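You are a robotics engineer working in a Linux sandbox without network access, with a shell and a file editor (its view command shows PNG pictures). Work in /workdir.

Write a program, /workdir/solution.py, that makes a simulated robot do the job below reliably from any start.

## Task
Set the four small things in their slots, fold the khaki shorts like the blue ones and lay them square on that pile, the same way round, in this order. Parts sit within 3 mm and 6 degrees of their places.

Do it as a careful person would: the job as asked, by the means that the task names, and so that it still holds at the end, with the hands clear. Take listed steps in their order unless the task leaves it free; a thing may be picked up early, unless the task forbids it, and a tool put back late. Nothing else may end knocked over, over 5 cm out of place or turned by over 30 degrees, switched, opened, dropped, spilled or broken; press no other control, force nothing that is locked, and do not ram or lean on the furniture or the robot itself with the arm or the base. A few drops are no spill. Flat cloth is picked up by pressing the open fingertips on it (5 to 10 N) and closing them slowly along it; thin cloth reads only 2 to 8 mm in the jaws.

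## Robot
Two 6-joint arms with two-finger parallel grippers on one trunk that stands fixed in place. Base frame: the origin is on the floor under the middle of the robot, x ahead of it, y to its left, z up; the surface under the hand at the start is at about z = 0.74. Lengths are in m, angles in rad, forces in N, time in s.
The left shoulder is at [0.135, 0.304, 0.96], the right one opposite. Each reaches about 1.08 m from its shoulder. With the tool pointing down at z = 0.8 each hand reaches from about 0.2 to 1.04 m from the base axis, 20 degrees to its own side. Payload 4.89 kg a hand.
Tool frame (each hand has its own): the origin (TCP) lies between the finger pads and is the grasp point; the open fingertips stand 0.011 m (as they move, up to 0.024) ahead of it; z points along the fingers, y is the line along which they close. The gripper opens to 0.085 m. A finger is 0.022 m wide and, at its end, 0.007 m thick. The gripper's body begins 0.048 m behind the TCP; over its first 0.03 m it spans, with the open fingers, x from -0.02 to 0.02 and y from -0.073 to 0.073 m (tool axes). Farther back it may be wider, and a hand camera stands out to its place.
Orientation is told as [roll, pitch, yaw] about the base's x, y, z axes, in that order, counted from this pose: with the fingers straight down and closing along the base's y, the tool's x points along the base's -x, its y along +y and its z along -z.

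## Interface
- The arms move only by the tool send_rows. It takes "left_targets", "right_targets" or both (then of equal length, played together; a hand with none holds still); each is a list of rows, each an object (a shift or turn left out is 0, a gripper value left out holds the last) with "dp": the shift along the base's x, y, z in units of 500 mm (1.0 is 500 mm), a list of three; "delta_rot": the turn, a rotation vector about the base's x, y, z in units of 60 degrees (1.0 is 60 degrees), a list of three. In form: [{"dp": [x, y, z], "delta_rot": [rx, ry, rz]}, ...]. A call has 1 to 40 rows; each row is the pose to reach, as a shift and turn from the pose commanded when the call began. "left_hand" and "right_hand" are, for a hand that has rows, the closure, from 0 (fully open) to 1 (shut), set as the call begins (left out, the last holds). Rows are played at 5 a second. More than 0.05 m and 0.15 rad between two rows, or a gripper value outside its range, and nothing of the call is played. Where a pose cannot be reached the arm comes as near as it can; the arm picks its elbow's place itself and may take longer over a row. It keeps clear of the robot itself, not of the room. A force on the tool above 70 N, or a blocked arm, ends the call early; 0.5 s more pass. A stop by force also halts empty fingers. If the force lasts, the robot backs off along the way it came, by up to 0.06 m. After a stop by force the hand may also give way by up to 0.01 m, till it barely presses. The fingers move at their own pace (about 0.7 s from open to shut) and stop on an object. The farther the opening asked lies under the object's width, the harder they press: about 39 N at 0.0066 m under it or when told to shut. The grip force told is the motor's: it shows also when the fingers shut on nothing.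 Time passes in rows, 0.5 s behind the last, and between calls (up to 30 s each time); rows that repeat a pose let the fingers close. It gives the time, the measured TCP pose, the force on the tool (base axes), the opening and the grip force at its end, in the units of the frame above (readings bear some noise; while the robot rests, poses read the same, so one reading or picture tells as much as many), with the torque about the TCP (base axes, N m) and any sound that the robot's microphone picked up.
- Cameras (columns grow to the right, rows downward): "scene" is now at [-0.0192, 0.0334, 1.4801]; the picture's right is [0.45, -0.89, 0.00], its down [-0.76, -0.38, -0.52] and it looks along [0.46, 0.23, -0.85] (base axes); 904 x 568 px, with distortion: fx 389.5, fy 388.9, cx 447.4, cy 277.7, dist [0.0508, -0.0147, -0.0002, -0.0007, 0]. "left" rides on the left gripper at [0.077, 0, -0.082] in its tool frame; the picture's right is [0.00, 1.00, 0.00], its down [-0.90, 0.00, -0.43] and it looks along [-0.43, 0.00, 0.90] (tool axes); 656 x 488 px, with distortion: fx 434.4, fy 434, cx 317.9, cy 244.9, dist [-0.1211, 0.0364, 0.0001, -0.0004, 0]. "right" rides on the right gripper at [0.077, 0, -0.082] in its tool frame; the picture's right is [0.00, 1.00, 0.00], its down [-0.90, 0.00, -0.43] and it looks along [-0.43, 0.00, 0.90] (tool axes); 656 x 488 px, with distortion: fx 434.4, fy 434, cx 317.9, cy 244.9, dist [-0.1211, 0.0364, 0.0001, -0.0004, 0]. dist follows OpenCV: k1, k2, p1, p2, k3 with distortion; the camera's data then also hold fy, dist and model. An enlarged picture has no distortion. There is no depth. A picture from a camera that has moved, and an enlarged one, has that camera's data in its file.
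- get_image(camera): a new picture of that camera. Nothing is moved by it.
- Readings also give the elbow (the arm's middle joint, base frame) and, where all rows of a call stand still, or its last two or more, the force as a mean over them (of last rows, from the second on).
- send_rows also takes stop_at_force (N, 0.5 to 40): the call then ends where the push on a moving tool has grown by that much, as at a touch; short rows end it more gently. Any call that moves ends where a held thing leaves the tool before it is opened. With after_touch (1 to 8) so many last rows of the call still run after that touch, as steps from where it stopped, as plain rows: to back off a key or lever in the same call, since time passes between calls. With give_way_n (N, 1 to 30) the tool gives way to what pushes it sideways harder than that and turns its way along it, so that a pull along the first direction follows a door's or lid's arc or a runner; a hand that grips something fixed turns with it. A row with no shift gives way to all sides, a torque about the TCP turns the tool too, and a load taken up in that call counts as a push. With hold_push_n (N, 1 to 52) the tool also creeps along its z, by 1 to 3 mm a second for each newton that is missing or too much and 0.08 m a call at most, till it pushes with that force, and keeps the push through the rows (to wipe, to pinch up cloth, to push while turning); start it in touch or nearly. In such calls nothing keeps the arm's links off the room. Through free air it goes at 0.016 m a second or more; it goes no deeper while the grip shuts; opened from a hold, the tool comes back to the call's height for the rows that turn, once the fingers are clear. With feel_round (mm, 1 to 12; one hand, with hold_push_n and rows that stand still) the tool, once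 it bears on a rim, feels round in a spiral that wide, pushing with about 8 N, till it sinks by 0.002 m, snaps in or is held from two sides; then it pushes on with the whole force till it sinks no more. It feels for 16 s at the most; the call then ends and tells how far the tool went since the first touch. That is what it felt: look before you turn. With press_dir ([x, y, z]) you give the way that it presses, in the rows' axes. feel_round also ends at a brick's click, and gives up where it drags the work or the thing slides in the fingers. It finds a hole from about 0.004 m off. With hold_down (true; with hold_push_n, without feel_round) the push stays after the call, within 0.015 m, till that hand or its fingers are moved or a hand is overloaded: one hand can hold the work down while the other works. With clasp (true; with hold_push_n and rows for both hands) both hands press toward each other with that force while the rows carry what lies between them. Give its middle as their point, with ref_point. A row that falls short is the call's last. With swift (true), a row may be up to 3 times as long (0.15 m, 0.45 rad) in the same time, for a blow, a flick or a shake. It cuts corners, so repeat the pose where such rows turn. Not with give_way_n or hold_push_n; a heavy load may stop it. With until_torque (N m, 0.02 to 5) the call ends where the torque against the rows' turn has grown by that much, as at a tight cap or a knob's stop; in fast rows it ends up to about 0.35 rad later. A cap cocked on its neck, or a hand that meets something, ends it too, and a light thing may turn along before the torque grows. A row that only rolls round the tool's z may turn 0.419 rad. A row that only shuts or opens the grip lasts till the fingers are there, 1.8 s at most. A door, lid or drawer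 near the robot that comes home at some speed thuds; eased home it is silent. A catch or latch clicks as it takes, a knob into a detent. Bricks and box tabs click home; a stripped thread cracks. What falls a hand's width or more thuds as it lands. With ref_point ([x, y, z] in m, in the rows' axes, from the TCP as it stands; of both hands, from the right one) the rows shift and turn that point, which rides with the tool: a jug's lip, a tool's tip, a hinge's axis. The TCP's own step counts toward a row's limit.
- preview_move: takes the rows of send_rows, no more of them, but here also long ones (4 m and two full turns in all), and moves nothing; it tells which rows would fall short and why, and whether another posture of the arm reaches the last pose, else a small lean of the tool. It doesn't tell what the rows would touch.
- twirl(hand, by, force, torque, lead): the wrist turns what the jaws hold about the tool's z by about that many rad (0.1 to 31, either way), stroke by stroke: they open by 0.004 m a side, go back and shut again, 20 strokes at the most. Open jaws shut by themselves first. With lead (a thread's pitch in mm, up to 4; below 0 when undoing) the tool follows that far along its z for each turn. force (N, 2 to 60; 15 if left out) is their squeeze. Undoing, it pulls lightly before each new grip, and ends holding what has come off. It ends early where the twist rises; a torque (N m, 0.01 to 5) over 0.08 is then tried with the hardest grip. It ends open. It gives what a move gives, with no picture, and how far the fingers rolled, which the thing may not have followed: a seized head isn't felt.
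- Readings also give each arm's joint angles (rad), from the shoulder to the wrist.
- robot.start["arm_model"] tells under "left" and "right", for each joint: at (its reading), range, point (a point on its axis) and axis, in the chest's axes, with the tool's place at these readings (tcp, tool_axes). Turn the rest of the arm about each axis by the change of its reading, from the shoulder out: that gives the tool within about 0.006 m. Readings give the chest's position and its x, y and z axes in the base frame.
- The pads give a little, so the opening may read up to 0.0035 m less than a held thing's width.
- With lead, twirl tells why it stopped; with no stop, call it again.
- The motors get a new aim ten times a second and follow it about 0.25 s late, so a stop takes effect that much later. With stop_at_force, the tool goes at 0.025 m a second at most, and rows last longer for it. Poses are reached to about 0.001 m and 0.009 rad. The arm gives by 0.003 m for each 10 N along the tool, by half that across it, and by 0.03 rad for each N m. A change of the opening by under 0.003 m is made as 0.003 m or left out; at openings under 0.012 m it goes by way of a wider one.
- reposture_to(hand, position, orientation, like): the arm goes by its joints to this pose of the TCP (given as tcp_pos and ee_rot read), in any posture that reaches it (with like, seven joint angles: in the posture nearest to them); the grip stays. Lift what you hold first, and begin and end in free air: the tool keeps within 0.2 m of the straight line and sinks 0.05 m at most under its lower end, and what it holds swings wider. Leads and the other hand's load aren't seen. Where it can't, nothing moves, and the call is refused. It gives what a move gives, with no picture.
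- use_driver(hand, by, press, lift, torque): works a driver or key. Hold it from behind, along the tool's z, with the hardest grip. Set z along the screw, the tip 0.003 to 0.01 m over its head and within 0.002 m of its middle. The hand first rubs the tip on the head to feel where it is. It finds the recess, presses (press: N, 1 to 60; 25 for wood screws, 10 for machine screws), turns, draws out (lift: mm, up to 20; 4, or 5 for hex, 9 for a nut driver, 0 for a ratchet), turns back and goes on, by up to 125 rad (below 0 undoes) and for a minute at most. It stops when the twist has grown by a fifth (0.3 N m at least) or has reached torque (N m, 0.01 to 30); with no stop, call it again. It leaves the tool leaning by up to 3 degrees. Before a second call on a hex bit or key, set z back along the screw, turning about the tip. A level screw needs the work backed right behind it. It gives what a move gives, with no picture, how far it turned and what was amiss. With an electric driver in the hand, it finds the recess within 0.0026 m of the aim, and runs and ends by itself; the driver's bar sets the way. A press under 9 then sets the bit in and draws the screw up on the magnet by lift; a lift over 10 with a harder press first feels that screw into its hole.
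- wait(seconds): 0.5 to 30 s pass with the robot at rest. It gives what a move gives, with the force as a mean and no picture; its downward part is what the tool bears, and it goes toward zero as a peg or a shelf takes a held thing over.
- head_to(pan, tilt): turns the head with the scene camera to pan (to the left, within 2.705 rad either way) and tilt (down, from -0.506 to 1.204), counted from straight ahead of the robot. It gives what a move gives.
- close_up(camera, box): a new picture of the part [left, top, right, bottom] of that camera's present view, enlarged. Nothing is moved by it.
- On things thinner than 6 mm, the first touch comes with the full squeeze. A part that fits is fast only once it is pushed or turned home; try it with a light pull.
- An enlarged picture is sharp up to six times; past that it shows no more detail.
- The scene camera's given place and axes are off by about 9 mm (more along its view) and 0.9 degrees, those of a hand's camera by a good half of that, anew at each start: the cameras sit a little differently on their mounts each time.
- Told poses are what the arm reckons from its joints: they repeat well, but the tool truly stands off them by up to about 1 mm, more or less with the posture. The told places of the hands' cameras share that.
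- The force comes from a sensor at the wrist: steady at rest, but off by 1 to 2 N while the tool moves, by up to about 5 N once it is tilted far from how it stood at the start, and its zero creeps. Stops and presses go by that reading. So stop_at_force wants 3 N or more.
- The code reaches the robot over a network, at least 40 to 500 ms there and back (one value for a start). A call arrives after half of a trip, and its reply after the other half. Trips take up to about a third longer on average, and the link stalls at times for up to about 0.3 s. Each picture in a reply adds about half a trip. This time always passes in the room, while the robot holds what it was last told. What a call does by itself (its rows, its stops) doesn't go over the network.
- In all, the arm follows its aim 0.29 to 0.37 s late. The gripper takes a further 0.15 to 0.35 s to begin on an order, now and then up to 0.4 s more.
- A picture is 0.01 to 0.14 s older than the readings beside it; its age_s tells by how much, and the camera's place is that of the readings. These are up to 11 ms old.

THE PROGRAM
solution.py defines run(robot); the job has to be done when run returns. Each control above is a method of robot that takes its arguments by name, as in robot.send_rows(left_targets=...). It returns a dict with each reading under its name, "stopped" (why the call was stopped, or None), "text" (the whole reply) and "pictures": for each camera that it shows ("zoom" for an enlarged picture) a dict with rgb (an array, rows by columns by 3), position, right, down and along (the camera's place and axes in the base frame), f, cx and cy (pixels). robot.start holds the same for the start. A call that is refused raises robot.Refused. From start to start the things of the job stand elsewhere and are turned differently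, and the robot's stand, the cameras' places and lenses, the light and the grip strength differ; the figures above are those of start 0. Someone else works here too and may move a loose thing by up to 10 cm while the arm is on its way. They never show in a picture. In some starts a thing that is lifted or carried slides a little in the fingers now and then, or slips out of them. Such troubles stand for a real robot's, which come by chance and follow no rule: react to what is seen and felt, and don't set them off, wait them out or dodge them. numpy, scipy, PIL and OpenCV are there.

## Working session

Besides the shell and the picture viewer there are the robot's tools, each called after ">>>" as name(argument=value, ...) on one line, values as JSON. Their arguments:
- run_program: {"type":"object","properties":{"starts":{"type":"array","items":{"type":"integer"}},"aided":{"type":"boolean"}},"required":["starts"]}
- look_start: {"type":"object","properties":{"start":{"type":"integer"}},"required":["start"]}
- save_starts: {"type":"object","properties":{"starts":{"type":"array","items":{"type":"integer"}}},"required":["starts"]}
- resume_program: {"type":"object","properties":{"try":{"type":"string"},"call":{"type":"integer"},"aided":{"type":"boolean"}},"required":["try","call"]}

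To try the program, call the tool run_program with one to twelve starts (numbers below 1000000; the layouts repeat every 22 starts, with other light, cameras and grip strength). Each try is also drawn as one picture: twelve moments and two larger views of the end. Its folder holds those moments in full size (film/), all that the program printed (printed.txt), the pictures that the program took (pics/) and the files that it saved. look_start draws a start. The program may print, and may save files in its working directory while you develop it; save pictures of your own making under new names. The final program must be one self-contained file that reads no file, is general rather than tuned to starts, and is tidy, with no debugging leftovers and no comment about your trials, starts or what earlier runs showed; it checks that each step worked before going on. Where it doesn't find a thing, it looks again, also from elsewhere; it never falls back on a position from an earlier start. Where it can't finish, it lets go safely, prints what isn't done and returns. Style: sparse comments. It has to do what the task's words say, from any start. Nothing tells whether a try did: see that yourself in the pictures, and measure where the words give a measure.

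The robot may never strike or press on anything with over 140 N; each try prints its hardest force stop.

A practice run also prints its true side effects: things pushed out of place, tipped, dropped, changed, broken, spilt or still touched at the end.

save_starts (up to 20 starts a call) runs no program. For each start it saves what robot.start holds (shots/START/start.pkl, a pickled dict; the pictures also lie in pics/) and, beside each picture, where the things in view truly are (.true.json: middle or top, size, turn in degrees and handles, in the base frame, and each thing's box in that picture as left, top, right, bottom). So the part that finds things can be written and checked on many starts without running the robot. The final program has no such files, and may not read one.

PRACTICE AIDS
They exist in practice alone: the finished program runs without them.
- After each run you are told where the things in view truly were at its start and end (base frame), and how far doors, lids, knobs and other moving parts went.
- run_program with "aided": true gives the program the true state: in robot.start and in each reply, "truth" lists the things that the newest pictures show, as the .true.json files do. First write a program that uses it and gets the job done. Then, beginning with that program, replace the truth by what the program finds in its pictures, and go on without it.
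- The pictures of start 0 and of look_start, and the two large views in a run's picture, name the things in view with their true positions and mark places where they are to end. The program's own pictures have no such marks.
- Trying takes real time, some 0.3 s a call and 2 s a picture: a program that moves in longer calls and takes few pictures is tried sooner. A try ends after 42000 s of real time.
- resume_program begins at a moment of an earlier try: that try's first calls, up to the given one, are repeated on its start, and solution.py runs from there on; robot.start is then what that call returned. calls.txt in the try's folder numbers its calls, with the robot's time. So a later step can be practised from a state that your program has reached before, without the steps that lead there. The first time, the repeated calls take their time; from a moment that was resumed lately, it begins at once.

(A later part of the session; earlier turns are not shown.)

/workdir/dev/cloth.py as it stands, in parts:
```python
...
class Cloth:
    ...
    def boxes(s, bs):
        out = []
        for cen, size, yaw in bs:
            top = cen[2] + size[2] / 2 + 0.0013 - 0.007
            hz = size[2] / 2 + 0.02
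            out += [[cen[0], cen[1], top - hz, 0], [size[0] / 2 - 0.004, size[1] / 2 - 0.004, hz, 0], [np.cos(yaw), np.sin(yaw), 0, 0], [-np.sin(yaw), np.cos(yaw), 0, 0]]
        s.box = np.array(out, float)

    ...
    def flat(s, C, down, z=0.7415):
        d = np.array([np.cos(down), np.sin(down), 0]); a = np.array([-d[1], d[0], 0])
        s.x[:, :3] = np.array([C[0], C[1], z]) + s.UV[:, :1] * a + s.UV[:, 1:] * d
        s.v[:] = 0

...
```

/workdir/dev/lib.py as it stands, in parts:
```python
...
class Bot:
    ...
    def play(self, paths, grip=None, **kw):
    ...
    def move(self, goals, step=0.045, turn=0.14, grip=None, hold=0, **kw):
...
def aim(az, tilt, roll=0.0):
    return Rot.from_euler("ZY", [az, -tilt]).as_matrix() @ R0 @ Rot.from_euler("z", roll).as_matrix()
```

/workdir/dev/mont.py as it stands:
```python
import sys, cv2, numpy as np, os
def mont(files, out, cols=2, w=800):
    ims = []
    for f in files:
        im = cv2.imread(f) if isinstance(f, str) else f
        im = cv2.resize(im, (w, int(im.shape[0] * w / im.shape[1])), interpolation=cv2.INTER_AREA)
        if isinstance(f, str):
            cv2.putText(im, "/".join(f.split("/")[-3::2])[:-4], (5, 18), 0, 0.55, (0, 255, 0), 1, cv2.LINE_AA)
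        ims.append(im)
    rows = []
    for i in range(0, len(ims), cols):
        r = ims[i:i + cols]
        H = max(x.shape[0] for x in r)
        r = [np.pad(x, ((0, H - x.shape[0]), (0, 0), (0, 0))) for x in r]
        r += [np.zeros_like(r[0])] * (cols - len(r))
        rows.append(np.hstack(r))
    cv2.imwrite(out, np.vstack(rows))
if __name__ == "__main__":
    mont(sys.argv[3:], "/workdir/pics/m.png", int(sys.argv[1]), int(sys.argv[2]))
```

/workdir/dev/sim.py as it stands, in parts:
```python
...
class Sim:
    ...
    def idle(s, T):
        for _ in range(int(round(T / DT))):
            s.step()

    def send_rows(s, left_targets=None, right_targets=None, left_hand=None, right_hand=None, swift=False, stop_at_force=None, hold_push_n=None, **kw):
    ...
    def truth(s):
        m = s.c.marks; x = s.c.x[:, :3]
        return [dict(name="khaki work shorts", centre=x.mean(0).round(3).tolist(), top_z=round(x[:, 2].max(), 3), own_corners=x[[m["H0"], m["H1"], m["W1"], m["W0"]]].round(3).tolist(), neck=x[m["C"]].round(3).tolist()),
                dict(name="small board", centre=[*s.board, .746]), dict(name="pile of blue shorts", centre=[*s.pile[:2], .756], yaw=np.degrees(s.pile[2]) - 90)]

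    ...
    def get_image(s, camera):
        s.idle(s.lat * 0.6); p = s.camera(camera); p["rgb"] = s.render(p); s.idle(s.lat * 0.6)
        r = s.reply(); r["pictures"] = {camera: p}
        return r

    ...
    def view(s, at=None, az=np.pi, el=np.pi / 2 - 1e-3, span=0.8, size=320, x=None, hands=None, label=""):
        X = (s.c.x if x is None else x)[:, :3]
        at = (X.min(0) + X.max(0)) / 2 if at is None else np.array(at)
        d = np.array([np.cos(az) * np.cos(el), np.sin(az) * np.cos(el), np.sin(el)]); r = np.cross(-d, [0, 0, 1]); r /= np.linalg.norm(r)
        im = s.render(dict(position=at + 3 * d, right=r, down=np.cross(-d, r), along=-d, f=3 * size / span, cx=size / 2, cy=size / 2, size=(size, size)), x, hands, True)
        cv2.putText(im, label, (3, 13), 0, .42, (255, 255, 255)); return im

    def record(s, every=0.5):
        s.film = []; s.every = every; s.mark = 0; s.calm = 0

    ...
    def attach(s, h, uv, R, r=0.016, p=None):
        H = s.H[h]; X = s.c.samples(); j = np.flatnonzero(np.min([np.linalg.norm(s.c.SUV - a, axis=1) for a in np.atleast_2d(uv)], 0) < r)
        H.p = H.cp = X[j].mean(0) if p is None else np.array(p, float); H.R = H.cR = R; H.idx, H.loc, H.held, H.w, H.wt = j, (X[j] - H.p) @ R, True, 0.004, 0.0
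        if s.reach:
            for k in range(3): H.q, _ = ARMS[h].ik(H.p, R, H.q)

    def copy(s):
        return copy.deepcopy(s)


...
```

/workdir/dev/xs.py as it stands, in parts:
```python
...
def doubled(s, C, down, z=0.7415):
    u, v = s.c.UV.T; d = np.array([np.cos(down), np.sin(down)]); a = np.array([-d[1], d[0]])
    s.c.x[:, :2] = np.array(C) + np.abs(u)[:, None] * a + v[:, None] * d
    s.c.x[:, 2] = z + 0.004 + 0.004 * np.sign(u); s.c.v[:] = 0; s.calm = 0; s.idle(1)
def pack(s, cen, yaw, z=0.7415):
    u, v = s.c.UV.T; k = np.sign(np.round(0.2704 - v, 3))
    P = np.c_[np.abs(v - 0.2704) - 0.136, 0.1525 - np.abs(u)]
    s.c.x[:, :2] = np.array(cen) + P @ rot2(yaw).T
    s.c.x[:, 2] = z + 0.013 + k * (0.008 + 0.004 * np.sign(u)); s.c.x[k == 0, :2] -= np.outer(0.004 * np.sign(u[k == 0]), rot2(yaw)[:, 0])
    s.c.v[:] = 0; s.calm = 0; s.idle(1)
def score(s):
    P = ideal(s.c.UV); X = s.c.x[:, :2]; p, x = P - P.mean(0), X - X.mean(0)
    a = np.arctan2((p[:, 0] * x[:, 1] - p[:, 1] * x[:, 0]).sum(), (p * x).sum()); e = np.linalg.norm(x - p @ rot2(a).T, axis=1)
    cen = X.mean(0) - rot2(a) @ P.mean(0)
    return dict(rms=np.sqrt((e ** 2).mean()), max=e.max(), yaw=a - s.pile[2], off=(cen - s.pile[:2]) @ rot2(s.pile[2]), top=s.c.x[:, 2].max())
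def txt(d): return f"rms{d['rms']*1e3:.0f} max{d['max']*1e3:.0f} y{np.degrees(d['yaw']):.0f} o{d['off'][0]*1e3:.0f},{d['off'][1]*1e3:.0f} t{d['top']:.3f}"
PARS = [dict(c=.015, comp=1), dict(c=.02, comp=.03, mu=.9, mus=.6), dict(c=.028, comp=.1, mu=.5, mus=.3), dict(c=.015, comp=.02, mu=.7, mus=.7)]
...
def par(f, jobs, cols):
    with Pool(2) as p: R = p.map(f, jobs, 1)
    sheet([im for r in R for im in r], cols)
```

View /workdir/pics/m.png

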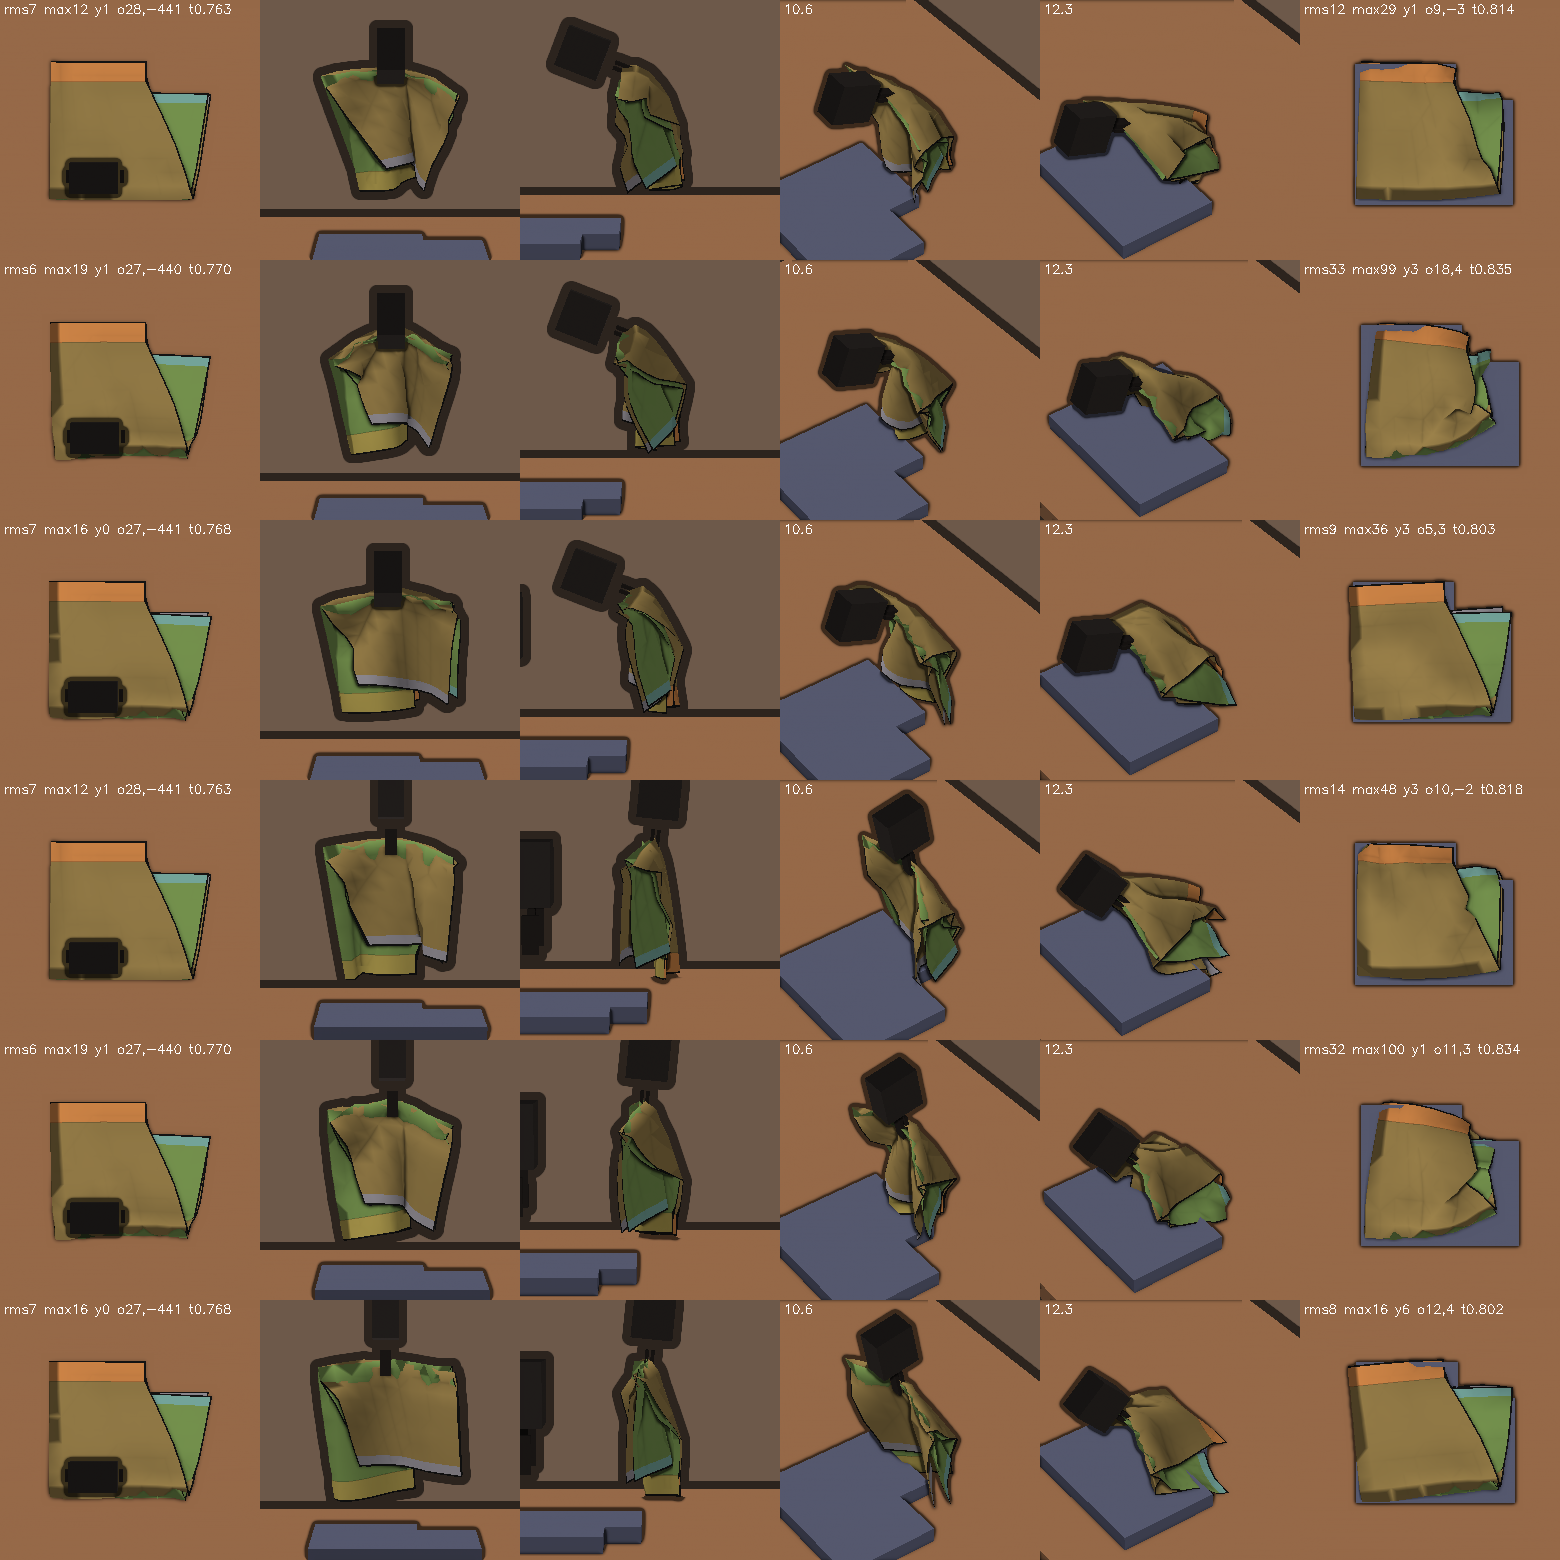

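```bash
cd /workdir/dev; cat > x3.py <<'E'
from xs import *
def path(pts,step=.03):
    out=[]
    for a,b_ in zip(pts[:-1],pts[1:]):
        a,b_=np.array(a,float),np.array(b_,float); n=max(1,int(np.ceil(np.linalg.norm((b_-a)[:2])/step)))
        out+=[a+(b_-a)*k/n for k in range(1,n+1)]
    return out
def f(job):
    P,kind=job; S=260
    s=Sim(17,reach=False,**P); s.B=s.B[:1]; s.c.boxes(s.B); doubled(s,(.9,.6),np.pi); 
    Rt=lambda t:Rot.from_euler("y",t).as_matrix()@aim(0,0,1.57)
    R0_=Rt(1.57)
    U={"left":.115} if kind==1 else {"left":.015,"right":.172}
    if kind==1: s.H["right"].p=s.H["right"].cp=np.array([0,-1,1.])
    for h,u in U.items(): s.attach(h,[(u,.015),(-u,.015)],R0_,r=.018)
    b=Bot(s); y={h:b.pos[h][1] for h in U}
    b.move({h:([.8,y[h],1.27],Rt(0)) for h in U},step=.04); s.idle(1.5)
    ims=[s.view(el=.1,span=.6,size=S),s.view(el=.1,az=-1.57,span=.6,size=S)]
    s.record(.1)
    pts=path([(.8,1.27,0),(.75,1.21,0),(.6,1.14,-.1),(.35,1.0,-.3)])
    b.play({h:[(np.array([x,y[h],z]),Rt(t)) for x,z,t in pts] for h in U})
    ims+=[s.view(el=.7,az=-2.2,span=.6,size=S)]
    xh=s.c.x[s.c.UV[:,1]>.47,0].mean(); xc=xh-.2
    pts=path([(.35,1.0,-.3),(xc,1.0,0),(xc+.12,.96,.4),(xc+.21,.87,.9),(xc+.255,.775,1.3)])
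    b.play({h:[(np.array([x,y[h],z]),Rt(t)) for x,z,t in pts] for h in U})
    ims+=[s.view(el=.7,az=-2.2,span=.5,size=S)]
    b.move({h:(None,None) for h in U},grip={h:0.5 for h in U}); b.move({h:(b.pos[h]+[.4,0,.1],None) for h in U})
    ims+=[s.view(span=.5,size=S,label=txt(score(s)))]
    return ims
par(f,[(P,k) for k in (1,2) for P in PARS[:3]],5)
E
time python3 x3.py
```

```text
real	0m18.662s
user	0m34.945s
sys	0m0.116s
```

View /workdir/pics/m.png

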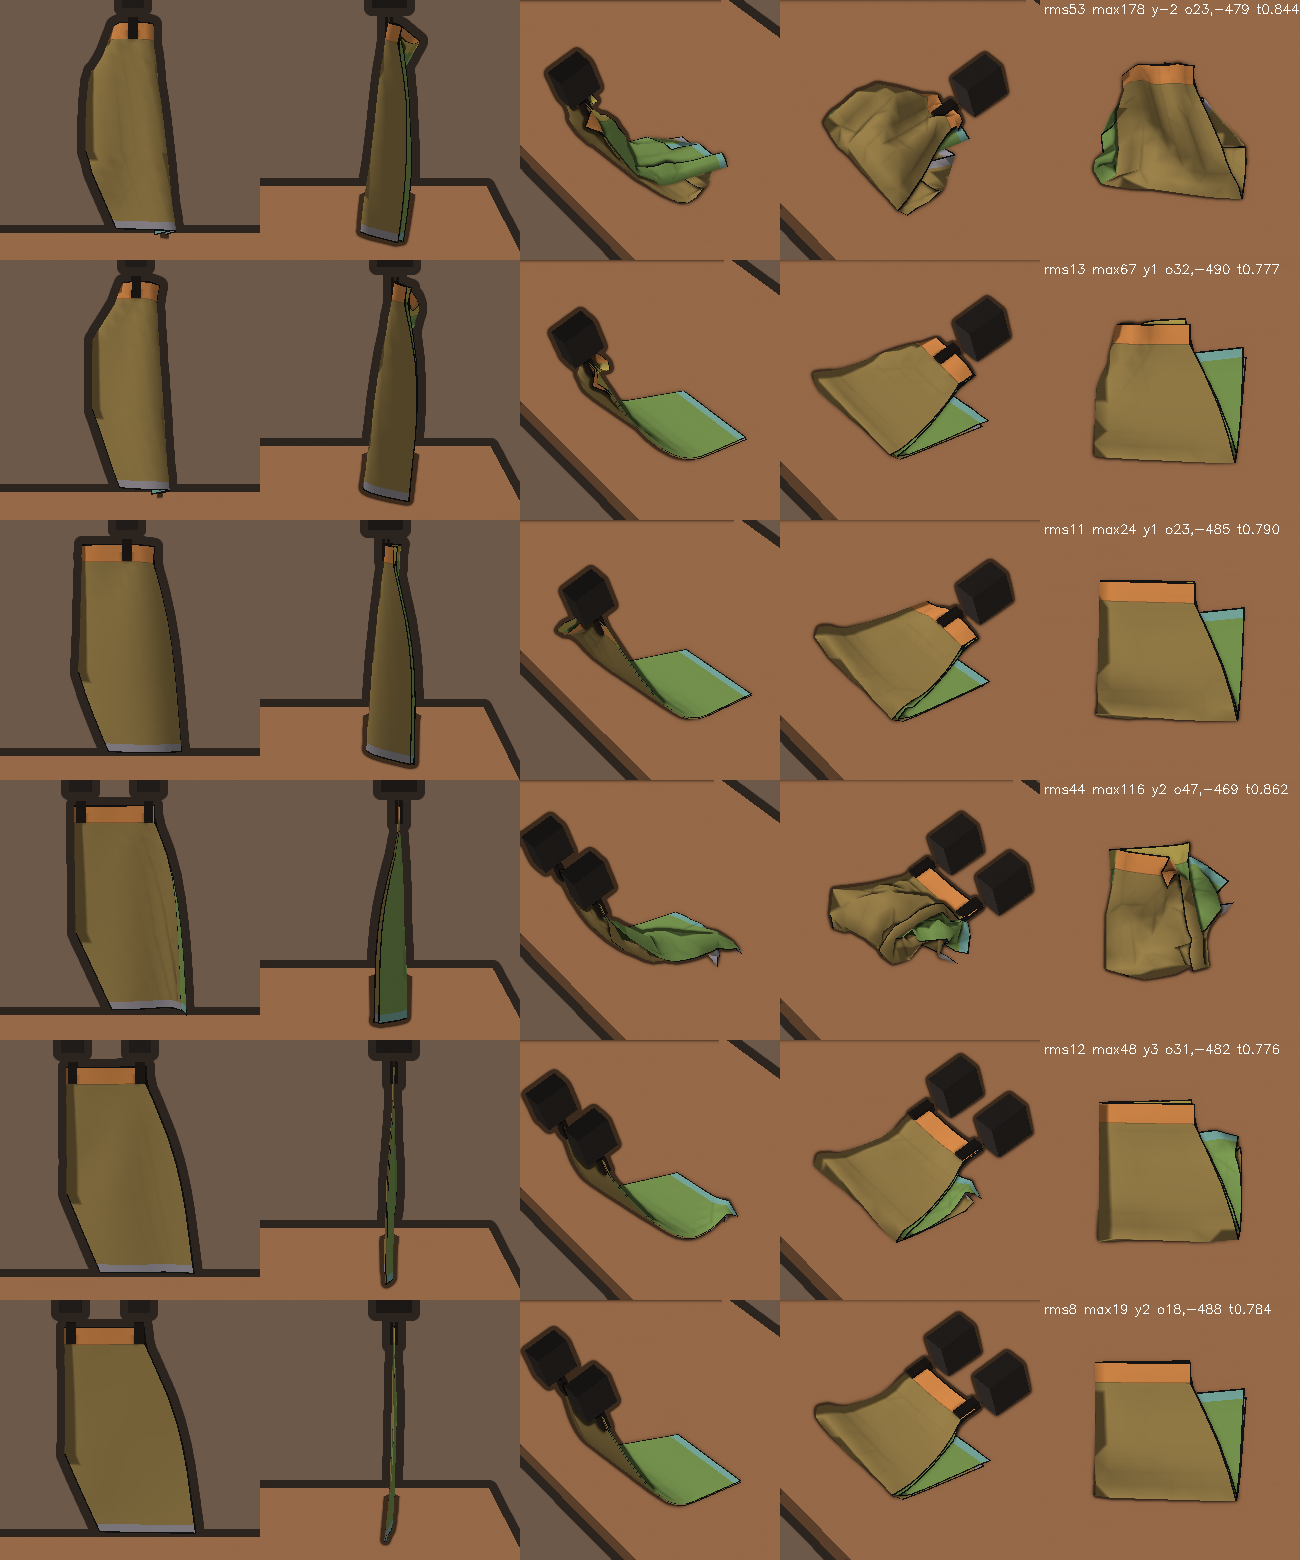

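```bash
cd /workdir/dev
cat > lib.py <<'E'
import time, sys
import numpy as np
import cv2
from scipy.spatial.transform import Rotation as Rot

R0 = np.diag([-1.0, 1.0, -1.0])
HANDS = ("left", "right")
SG = {"left": 1, "right": -1}
OTHER = {"left": "right", "right": "left"}
BASE = {"left": np.array([0.06, 0.42]), "right": np.array([0.06, -0.42])}
FAST = dict(step=0.12, turn=0.36)


def ori(yaw=0.0, pitch=0.0, roll=0.0):
    return Rot.from_euler("xyz", [roll, pitch, yaw]).as_matrix() @ R0


def aim(az, tilt, roll=0.0):
    return Rot.from_euler("ZY", [az, -tilt]).as_matrix() @ R0 @ Rot.from_euler("z", roll).as_matrix()


def rotvec(R):
    return Rot.from_matrix(R).as_rotvec()


def blend(Ra, Rb, s):
    return Rot.from_rotvec(rotvec(Rb @ Ra.T) * s).as_matrix() @ Ra


def rot2(a):
    return np.array([[np.cos(a), -np.sin(a)], [np.sin(a), np.cos(a)]])


def unit(v):
    return np.asarray(v) / np.linalg.norm(v)


def radial(h, p):
    d = np.asarray(p)[:2] - BASE[h]
    return np.arctan2(d[1], d[0])


class Bot:
    def __init__(self, robot):
        self.r = robot
        self.s = dict(robot.start)
        self.pos, self.rot = {}, {}
        for h in HANDS:
            self.sync(h)

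    def sync(self, h):
        self.pos[h] = self.tcp(h)
        self.rot[h] = self.axes(h)

    def tcp(self, h):
        return np.array(self.s[h + "_tcp_pos"], float)

    def axes(self, h):
        return Rot.from_euler("xyz", self.s[h + "_ee_rot"]).as_matrix() @ R0

    def force(self, h):
        return np.array(self.s[h + "_force"], float)

    def width(self, h):
        return self.s[h + "_width"]

    def note(self, rep):
        self.s.update(rep)
        return rep

    def rows(self, h, poses):
        return [{"dp": ((np.asarray(p) - self.pos[h]) / 0.5).tolist(), "delta_rot": (rotvec(R @ self.rot[h].T) / (np.pi / 3)).tolist()} for p, R in poses]

    def play(self, paths, grip=None, **kw):
        n = max(map(len, paths.values()))
        paths = {h: P + [P[-1]] * (n - len(P)) for h, P in paths.items()}
        i = 0
        while i < n:
            j = min(n, i + 40)
            swift = False
            for h, P in paths.items():
                p, R = self.pos[h], self.rot[h]
                for k in range(i, j):
                    if np.linalg.norm(rotvec(P[k][1] @ self.rot[h].T)) > 3.0:
                        j = k
                        break
                    swift |= np.linalg.norm(P[k][0] - p) > 0.049 or np.linalg.norm(rotvec(P[k][1] @ R.T)) > 0.147
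                    p, R = P[k]
            args = {h + "_targets": self.rows(h, P[i:j]) for h, P in paths.items()}
            if grip and i == 0:
                args.update({h + "_hand": float(g) for h, g in grip.items()})
            if swift:
                args["swift"] = True
            rep = self.note(self.r.send_rows(**args, **kw))
            for h, P in paths.items():
                self.pos[h], self.rot[h] = np.array(P[j - 1][0], float), P[j - 1][1]
                if rep["stopped"] or "hold_push_n" in kw or np.linalg.norm(self.pos[h] - self.tcp(h)) > 0.006:
                    self.sync(h)
            if rep["stopped"]:
                break
            i = j
        return rep

    def line(self, h, ways, step=0.045, turn=0.14, frm=None):
        """Rows through waypoints (p, R[, least rows])."""
        p0, Q0 = frm or (self.pos[h], self.rot[h])
        out = []
        for w in ways:
            p = p0 if w[0] is None else np.array(w[0], float)
            R = Q0 if w[1] is None else w[1]
            need = np.ceil(max(np.linalg.norm(p - p0) / step, np.linalg.norm(rotvec(R @ Q0.T)) / turn, 1) - 1e-6)
            n = int(max(need, w[2] if len(w) > 2 else 1))
            out += [(p0 + (p - p0) * k / n, blend(Q0, R, k / n)) for k in range(1, n + 1)]
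            p0, Q0 = p, R
        return out

    def move(self, goals, step=0.045, turn=0.14, grip=None, hold=0, rows=1, **kw):
        n = max([rows] + [len(self.line(h, [g], step, turn)) for h, g in goals.items()])
        return self.play({h: self.line(h, [(*g, n)] + [(None, None)] * hold, step, turn) for h, g in goals.items()}, grip, **kw)

    def go(self, h, p=None, R=None, grip=None, **kw):
        return self.move({h: (p, R)}, grip=None if grip is None else {h: grip}, **kw)

    def via(self, h, ways, step=0.045, turn=0.14, grip=None, **kw):
        return self.play({h: self.line(h, ways, step, turn)}, None if grip is None else {h: grip}, **kw)

    def pic(self, cam):
        rep = self.note(self.r.get_image(camera=cam))
        return rep["pictures"][cam]


def cloth_truth(b):
    for t in b.s.get("truth") or []:
        if t["name"].startswith("khaki"):
            return t


_t0 = time.time()
OUT = [sys.stdout]


def say(*a):
    print(*a, file=OUT[0], flush=True)


def log(b, *a):
    s = b.s
    r = lambda v, n=3: np.round(v, n).tolist()
    say(f"[{s['clock']:.1f}|{time.time() - _t0:.0f}]", *a, "| L", r(s["left_tcp_pos"]), r(s["left_force"], 1), s["left_width"], "R", r(s["right_tcp_pos"]), r(s["right_force"], 1), s["right_width"], (s["stopped"] or "")[:70])


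def logc(b):
    t = cloth_truth(b)
    if t:
        say("   cloth", {k: t[k] for k in t if k in ("centre", "own_corners", "neck", "lies_open", "top_z")})
E
cat > x4.py <<'E'
from xs import *
def hh(s,L=.66,yc=.45,x=.4):
    s.c.flat((1.0,yc),np.pi); s.reach=False
    for h,u in (("left",-.298),("right",.298)): s.attach(h,(u,.463),aim(0,1.57,SG[h]*1.57))
    b=Bot(s); b.move({h:([.7,yc+SG[h]*.29,1.3],aim(0,.3,SG[h]*1.57)) for h in HANDS}); b.move({h:([x,yc+SG[h]*L/2,1.25],aim(0,.3,SG[h]*1.57)) for h in HANDS},rows=7); s.idle(1)
    return b
def f(job):
    P,lay=job; S=260
    s=Sim(lay,**P); yc=s.board[1]+.40; edge=s.board[0]-.185; L=.66
    b=hh(s,L,yc); drop=1.25-s.c.x[:,2].min(); z=.74+drop
    ims=[s.view(el=.1,span=.8,size=S,label=f"{drop:.3f}")]
    far=.06+np.sqrt(1.03**2-(yc-L/2+.42)**2)
    ways=[(.36,z+.02,.3),(.6,z-.08,.5),(far,.74+.16,.9),(far,.81,.8)]
    b.play({h:b.line(h,[([x,yc+SG[h]*L/2,z],aim(0,t,SG[h]*1.57)) for x,z,t in ways]) for h in HANDS})
    b.move({h:(None,None) for h in HANDS},grip={h:0 for h in HANDS}); b.move({h:([.3,1.3*SG[h],1.2],ori(0)) for h in HANDS},**FAST)
    ims+=[s.view(span=.8,size=S)]
    C=np.array(s.truth()[0]["own_corners"])[2:]; C=C[np.argsort(C[:,1])]; a,z=C[:,:2]   # right, left
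    u=unit(z-a); v=np.array([u[1],-u[0]]); yaw=np.arctan2(v[1],v[0])
    p=a+.012*u+.02*v
    b.go("left",[*p,.80],ori(yaw),grip=.5,**FAST); b.go("left",[*p,.75],stop_at_force=4); b.go("left",grip=1,hold=4,hold_push_n=6)
    ims+=[s.view([*p,.75],el=.5,span=.3,size=S)]
    q=z-.005*u+.02*v; m=(p+q)/2; r=np.linalg.norm(q-p)/2
    b.via("left",[([*(m-r*np.cos(t)*u),.767+.8*r*np.sin(t)+.012*t/np.pi],None) for t in np.linspace(0,np.pi,13)[1:]])
    ims+=[s.view(el=.6,span=.6,size=S)]
    b.go("left",grip=.5); b.via("left",[(b.pos["left"]+[0,0,.1],None),([.3,1.3,1.2],None)],**FAST)
    ims+=[s.view(span=.7,size=S)]
    return ims
par(f,[(P,l) for l in (0,12) for P in PARS[:3]],5)
E
time python3 x4.py
```

```text
real	0m14.811s
user	0m27.794s
sys	0m0.124s
```

View /workdir/pics/m.png

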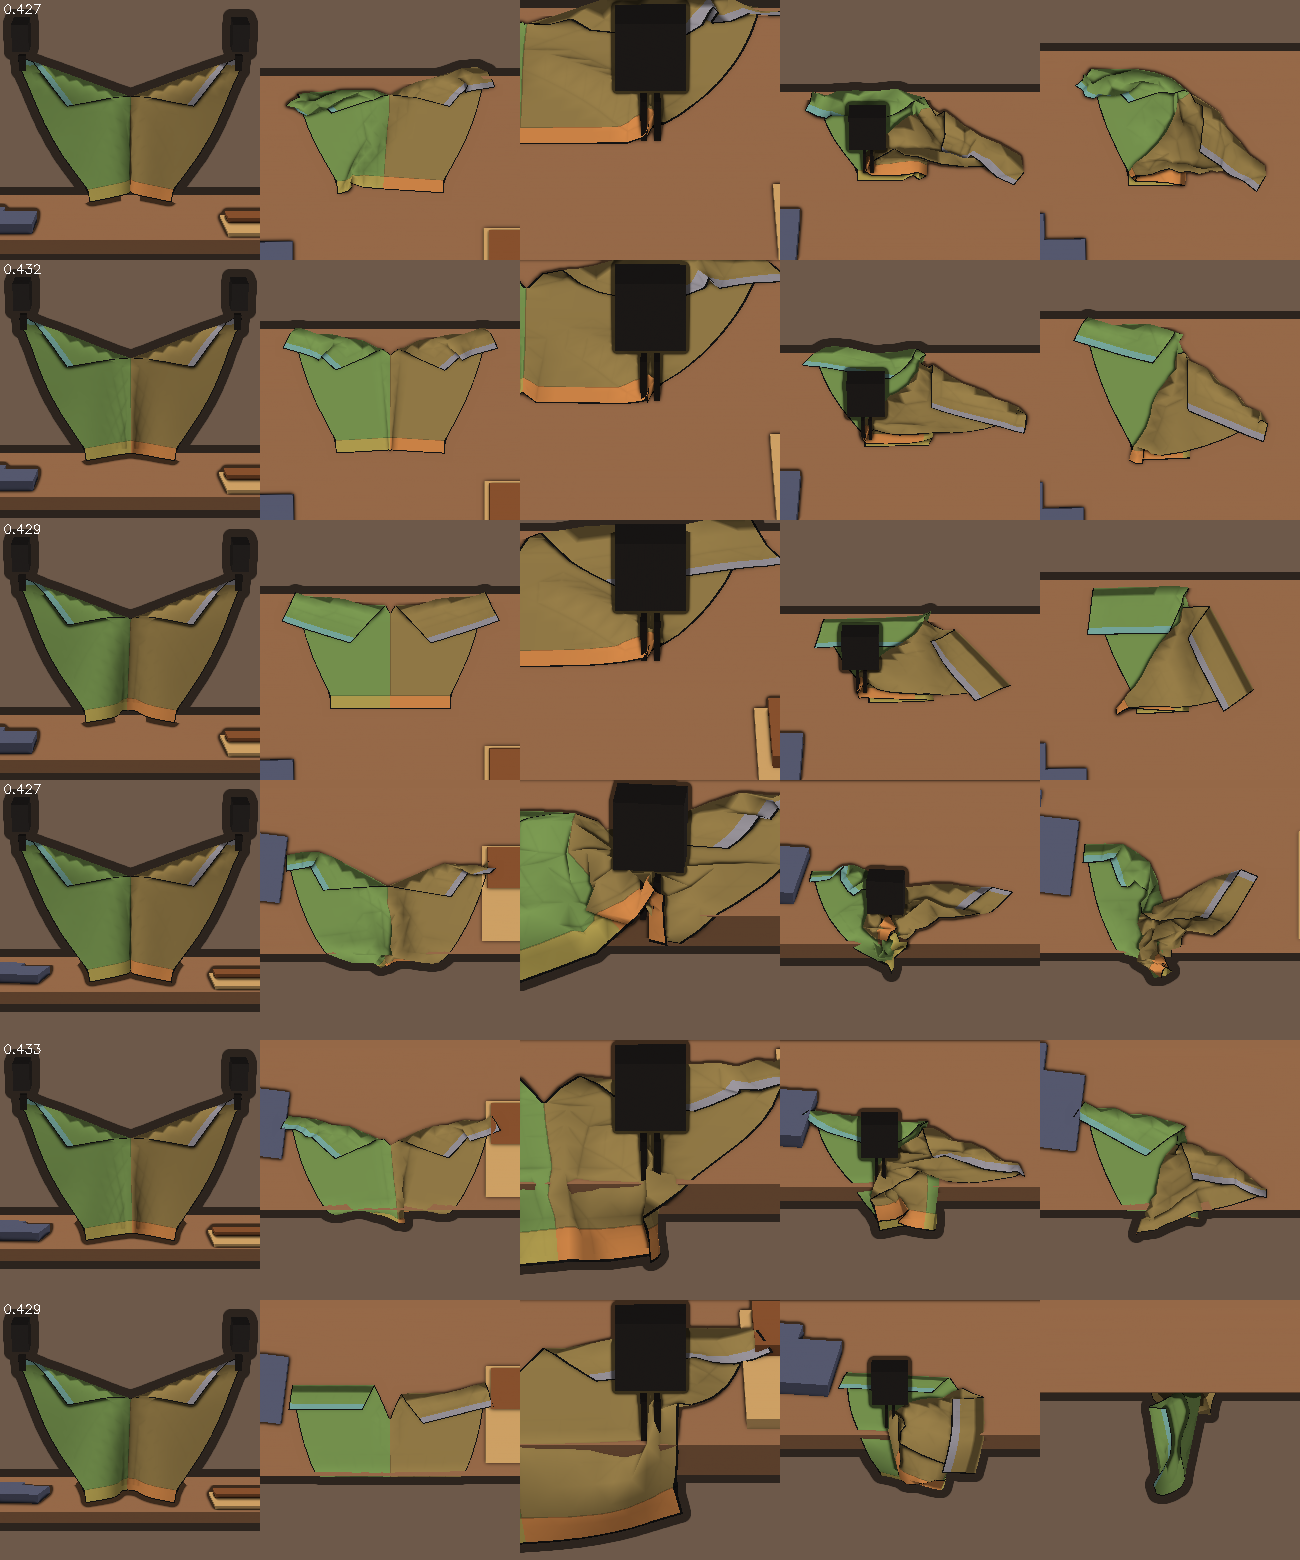

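```bash
cd /workdir/dev; cat > x5.py <<'E'
from xs import *
def two(s,uv,L,R):
    s.c.flat((1.0,.45),np.pi); s.reach=False; s.B=s.B[:1]; s.B[0]=((.7,.5,.72),(2,2,.04),0); s.c.boxes(s.B)
    for h in HANDS: s.attach(h,(-SG[h]*uv[0],uv[1]),R(h))
    return Bot(s)
def f(job):
    P,kind=job; S=260; yc=.45
    s=Sim(0,**P)
    if kind=="HH":
        b=two(s,(.298,.463),.66,lambda h:aim(0,1.57,SG[h]*1.57)); L=.66
    else:
        u=dict(WW=.172,QQ=.115)[kind]; b=two(s,(u,.013),0,lambda h:aim(np.pi,1.57,1.57)); L=2*u-.005
    Rh={h:(aim(0,0,SG[h]*1.57) if kind=="HH" else aim(np.pi,0,1.57)) for h in HANDS}
    b.move({h:([.7,yc+SG[h]*min(L/2,.29),1.4],Rh[h]) for h in HANDS}); b.move({h:([.7,yc+SG[h]*L/2,1.4],None) for h in HANDS},rows=7); s.idle(1)
    ims=[s.view(el=.1,span=.8,size=S)]
    r=L/2
    b.play({h:[(np.array([.7+(r*np.sin(t)*.5),yc+SG[h]*(.008+(r-.008)*np.cos(t)),1.4]),Rot.from_euler("z",-SG[h]*t).as_matrix()@Rh[h]) for t in np.linspace(0,np.pi/2,13)[1:]] for h in HANDS}); s.idle(1.5)
    ims+=[s.view(el=.1,span=.7,size=S),s.view(el=.1,az=-1.57,span=.7,size=S)]
    drop=1.4-s.c.x[:,2].min(); p={h:b.pos[h].copy() for h in HANDS}; z=.74+drop-1.4
    b.play({h:b.line(h,[(p[h]+[0,0,z+.02],None),(p[h]+[0,.25,z-.1],None),(p[h]+[0,.8,.79-1.4],None)]) for h in HANDS})
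    ims+=[s.view(el=.8,span=.7,size=S)]
    b.move({h:(None,None) for h in HANDS},grip={h:0 for h in HANDS}); b.move({h:([.0,1.3*SG[h],1.2],ori(0)) for h in HANDS},**FAST)
    ims+=[s.view(span=.7,size=S,label=kind)]
    return ims
par(f,[(P,k) for k in ("HH","WW","QQ") for P in PARS[1:3]],5)
E
time python3 x5.py
```

```text
real	0m14.281s
user	0m26.772s
sys	0m0.102s
```

View /workdir/pics/m.png

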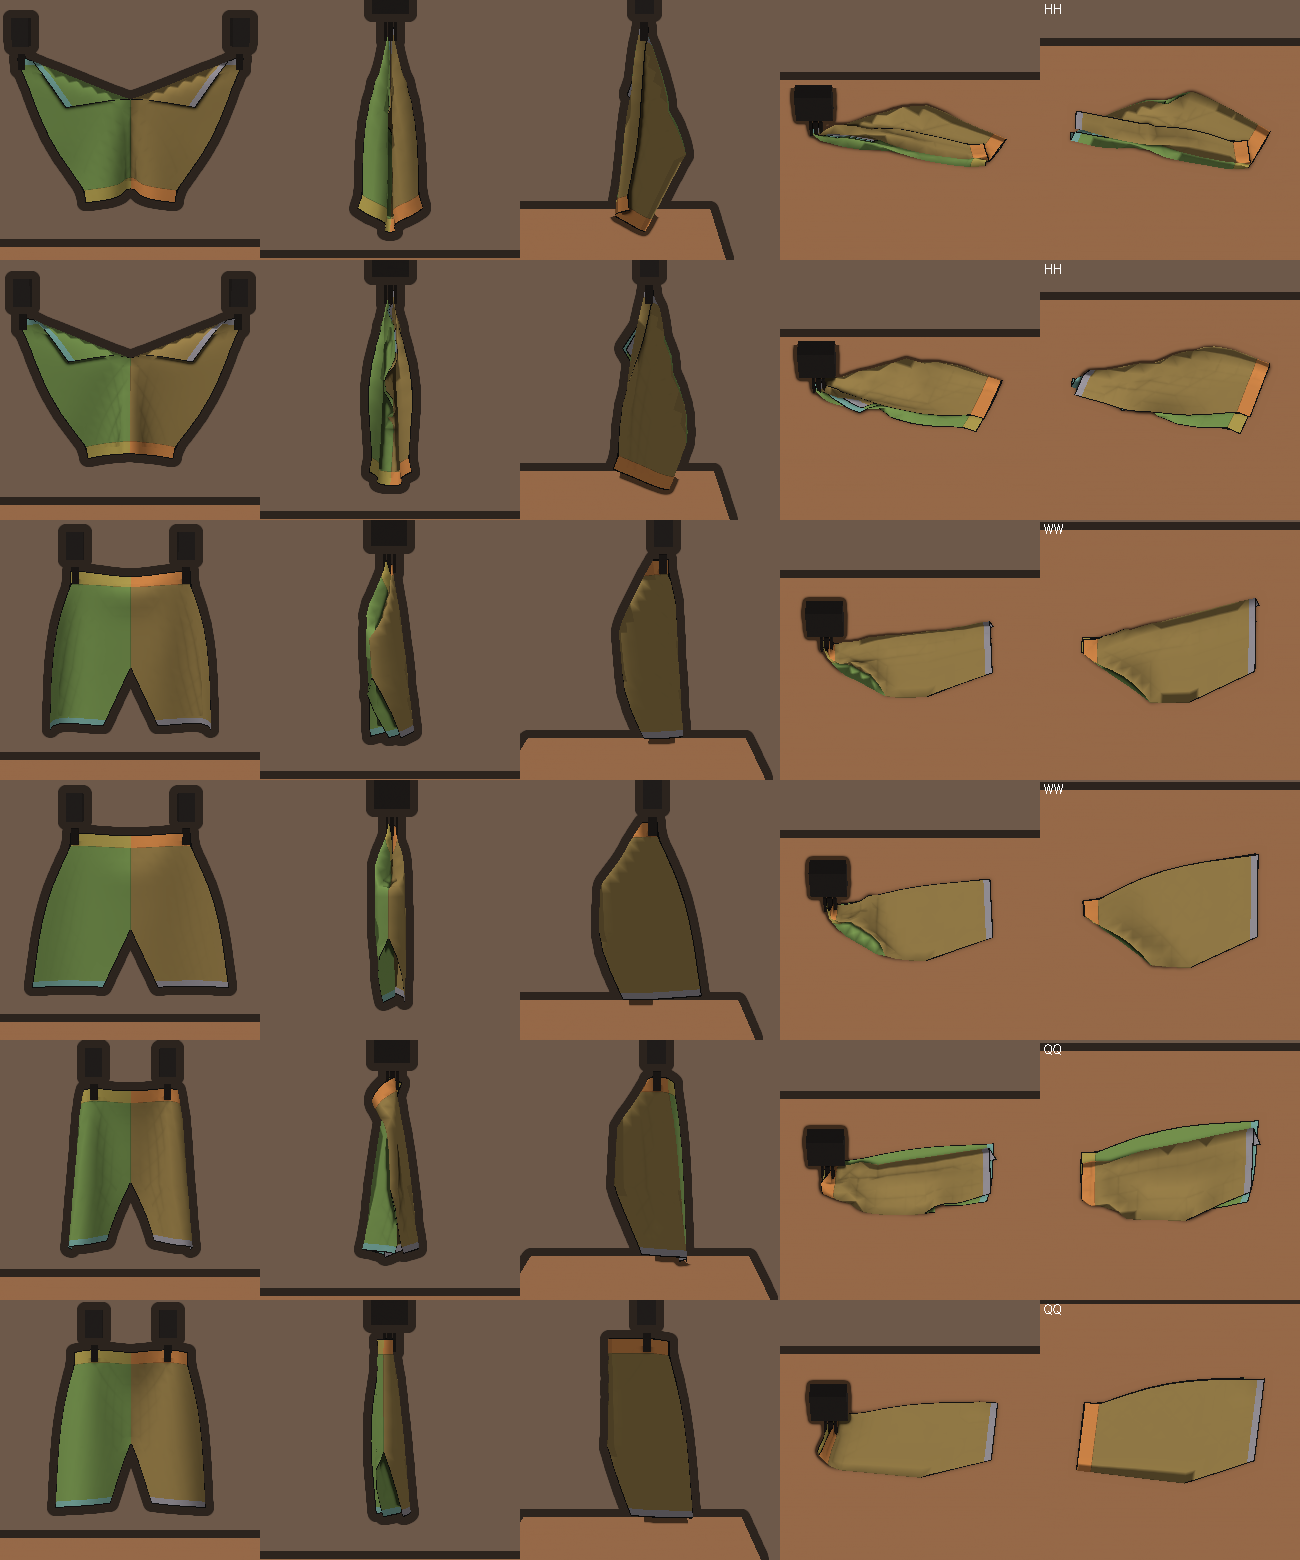

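```bash
cd /workdir; python3 - <<'E'
import cv2,glob,numpy as np
def crop(f,box,s):
    im=cv2.imread(f)[box[1]:box[3],box[0]:box[2]]; im=cv2.resize(im,None,fx=s,fy=s,interpolation=cv2.INTER_CUBIC); 
    return np.clip(im.astype(float)*1.5,0,255).astype(np.uint8)
r1=[crop(f'runs/008_start{s}/pics/022_scene.png',(400,0,560,450),1.2) for s in (0,22,66,88,53,6)]
f=[sorted(glob.glob(f'runs/008_start{s}/pics/*scene.png')) for s in (0,66,88)]
r1=np.hstack(r1)
r2=np.hstack([crop(f'runs/008_start{s}/pics/031_scene.png',(200,240,680,510),1.2) for s in (0,66)])
r3=np.hstack([crop(f'runs/008_start{s}/pics/040_left.png',(0,0,656,330),576/656) for s in (66,88)])
cv2.imwrite('pics/m.png',np.vstack([r1,r2,r3]))
E
python3 dev/mont.py 3 520 runs/008_start{0,66,53}/pics/048_left.png runs/008_start{0,66,53}/pics/051_left.png >/dev/null 2>&1 && cp pics/m.png pics/m2.png; python3 - <<'E'
import cv2,glob,numpy as np
def crop(f,box,s):
    im=cv2.imread(f)[box[1]:box[3],box[0]:box[2]]; im=cv2.resize(im,None,fx=s,fy=s,interpolation=cv2.INTER_CUBIC); 
    return np.clip(im.astype(float)*1.5,0,255).astype(np.uint8)
import os; os.chdir('/workdir')
r1=np.hstack([crop(f'runs/008_start{s}/pics/022_scene.png',(400,0,560,450),1.2) for s in (0,22,66,88,53,6)])
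r2=np.hstack([crop(f'runs/008_start{s}/pics/031_scene.png',(200,240,680,510),1.2) for s in (0,66)])
r3=np.hstack([crop(f'runs/008_start{s}/pics/040_left.png',(0,0,656,330),576/656) for s in (66,88)])
cv2.imwrite('pics/m.png',np.vstack([r1,r2,r3]))
E
```

```text
(no output)
```

View /workdir/pics/m.png

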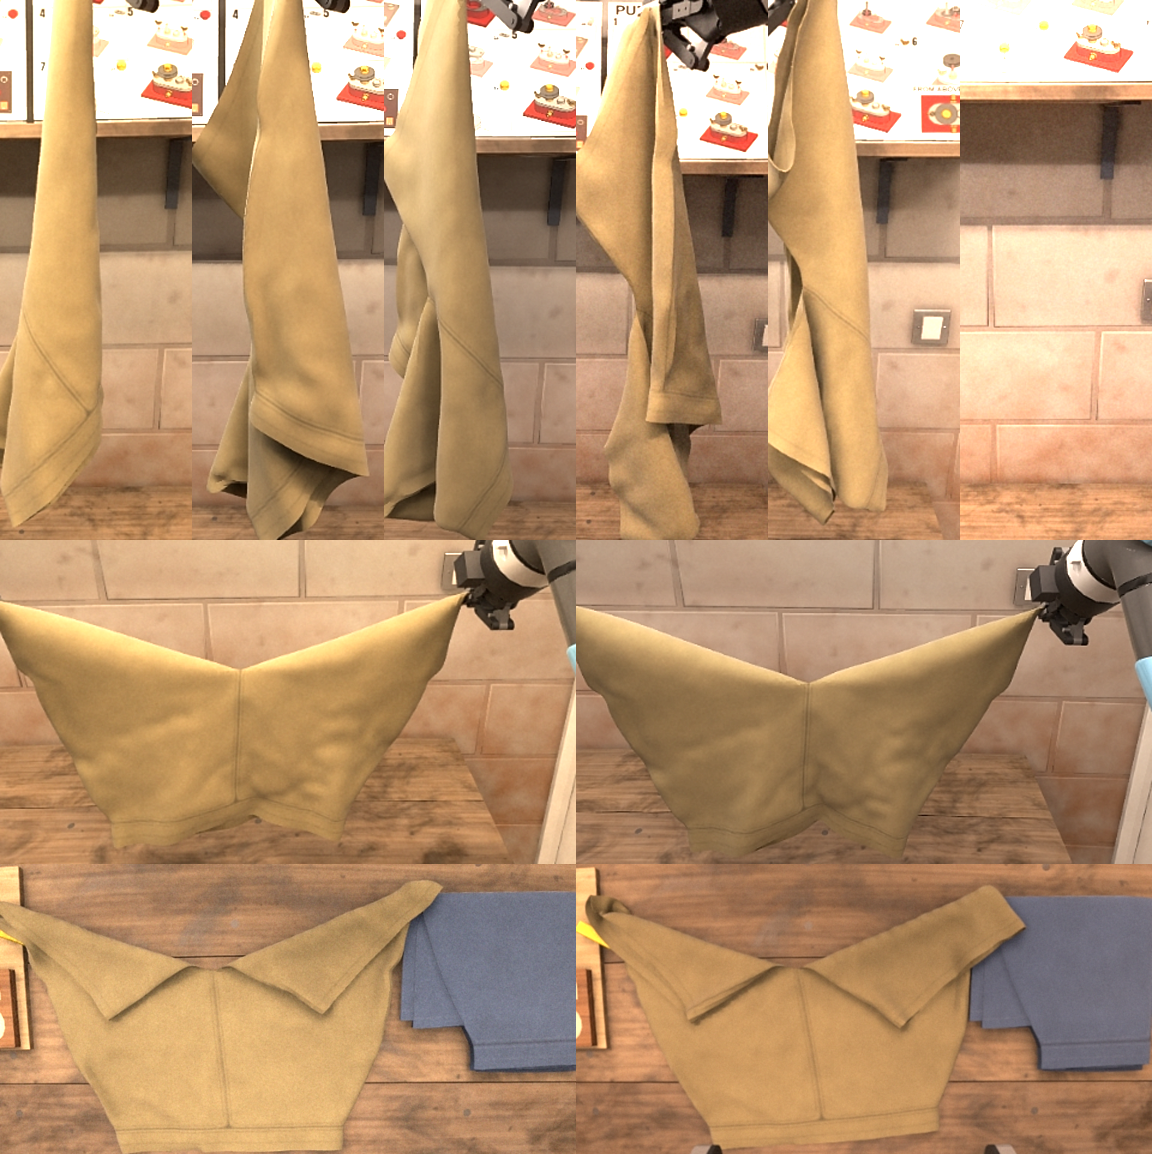

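View /workdir/pics/m2.png

```text
The path /workdir/pics/m2.png does not exist. Please provide a valid path.
```

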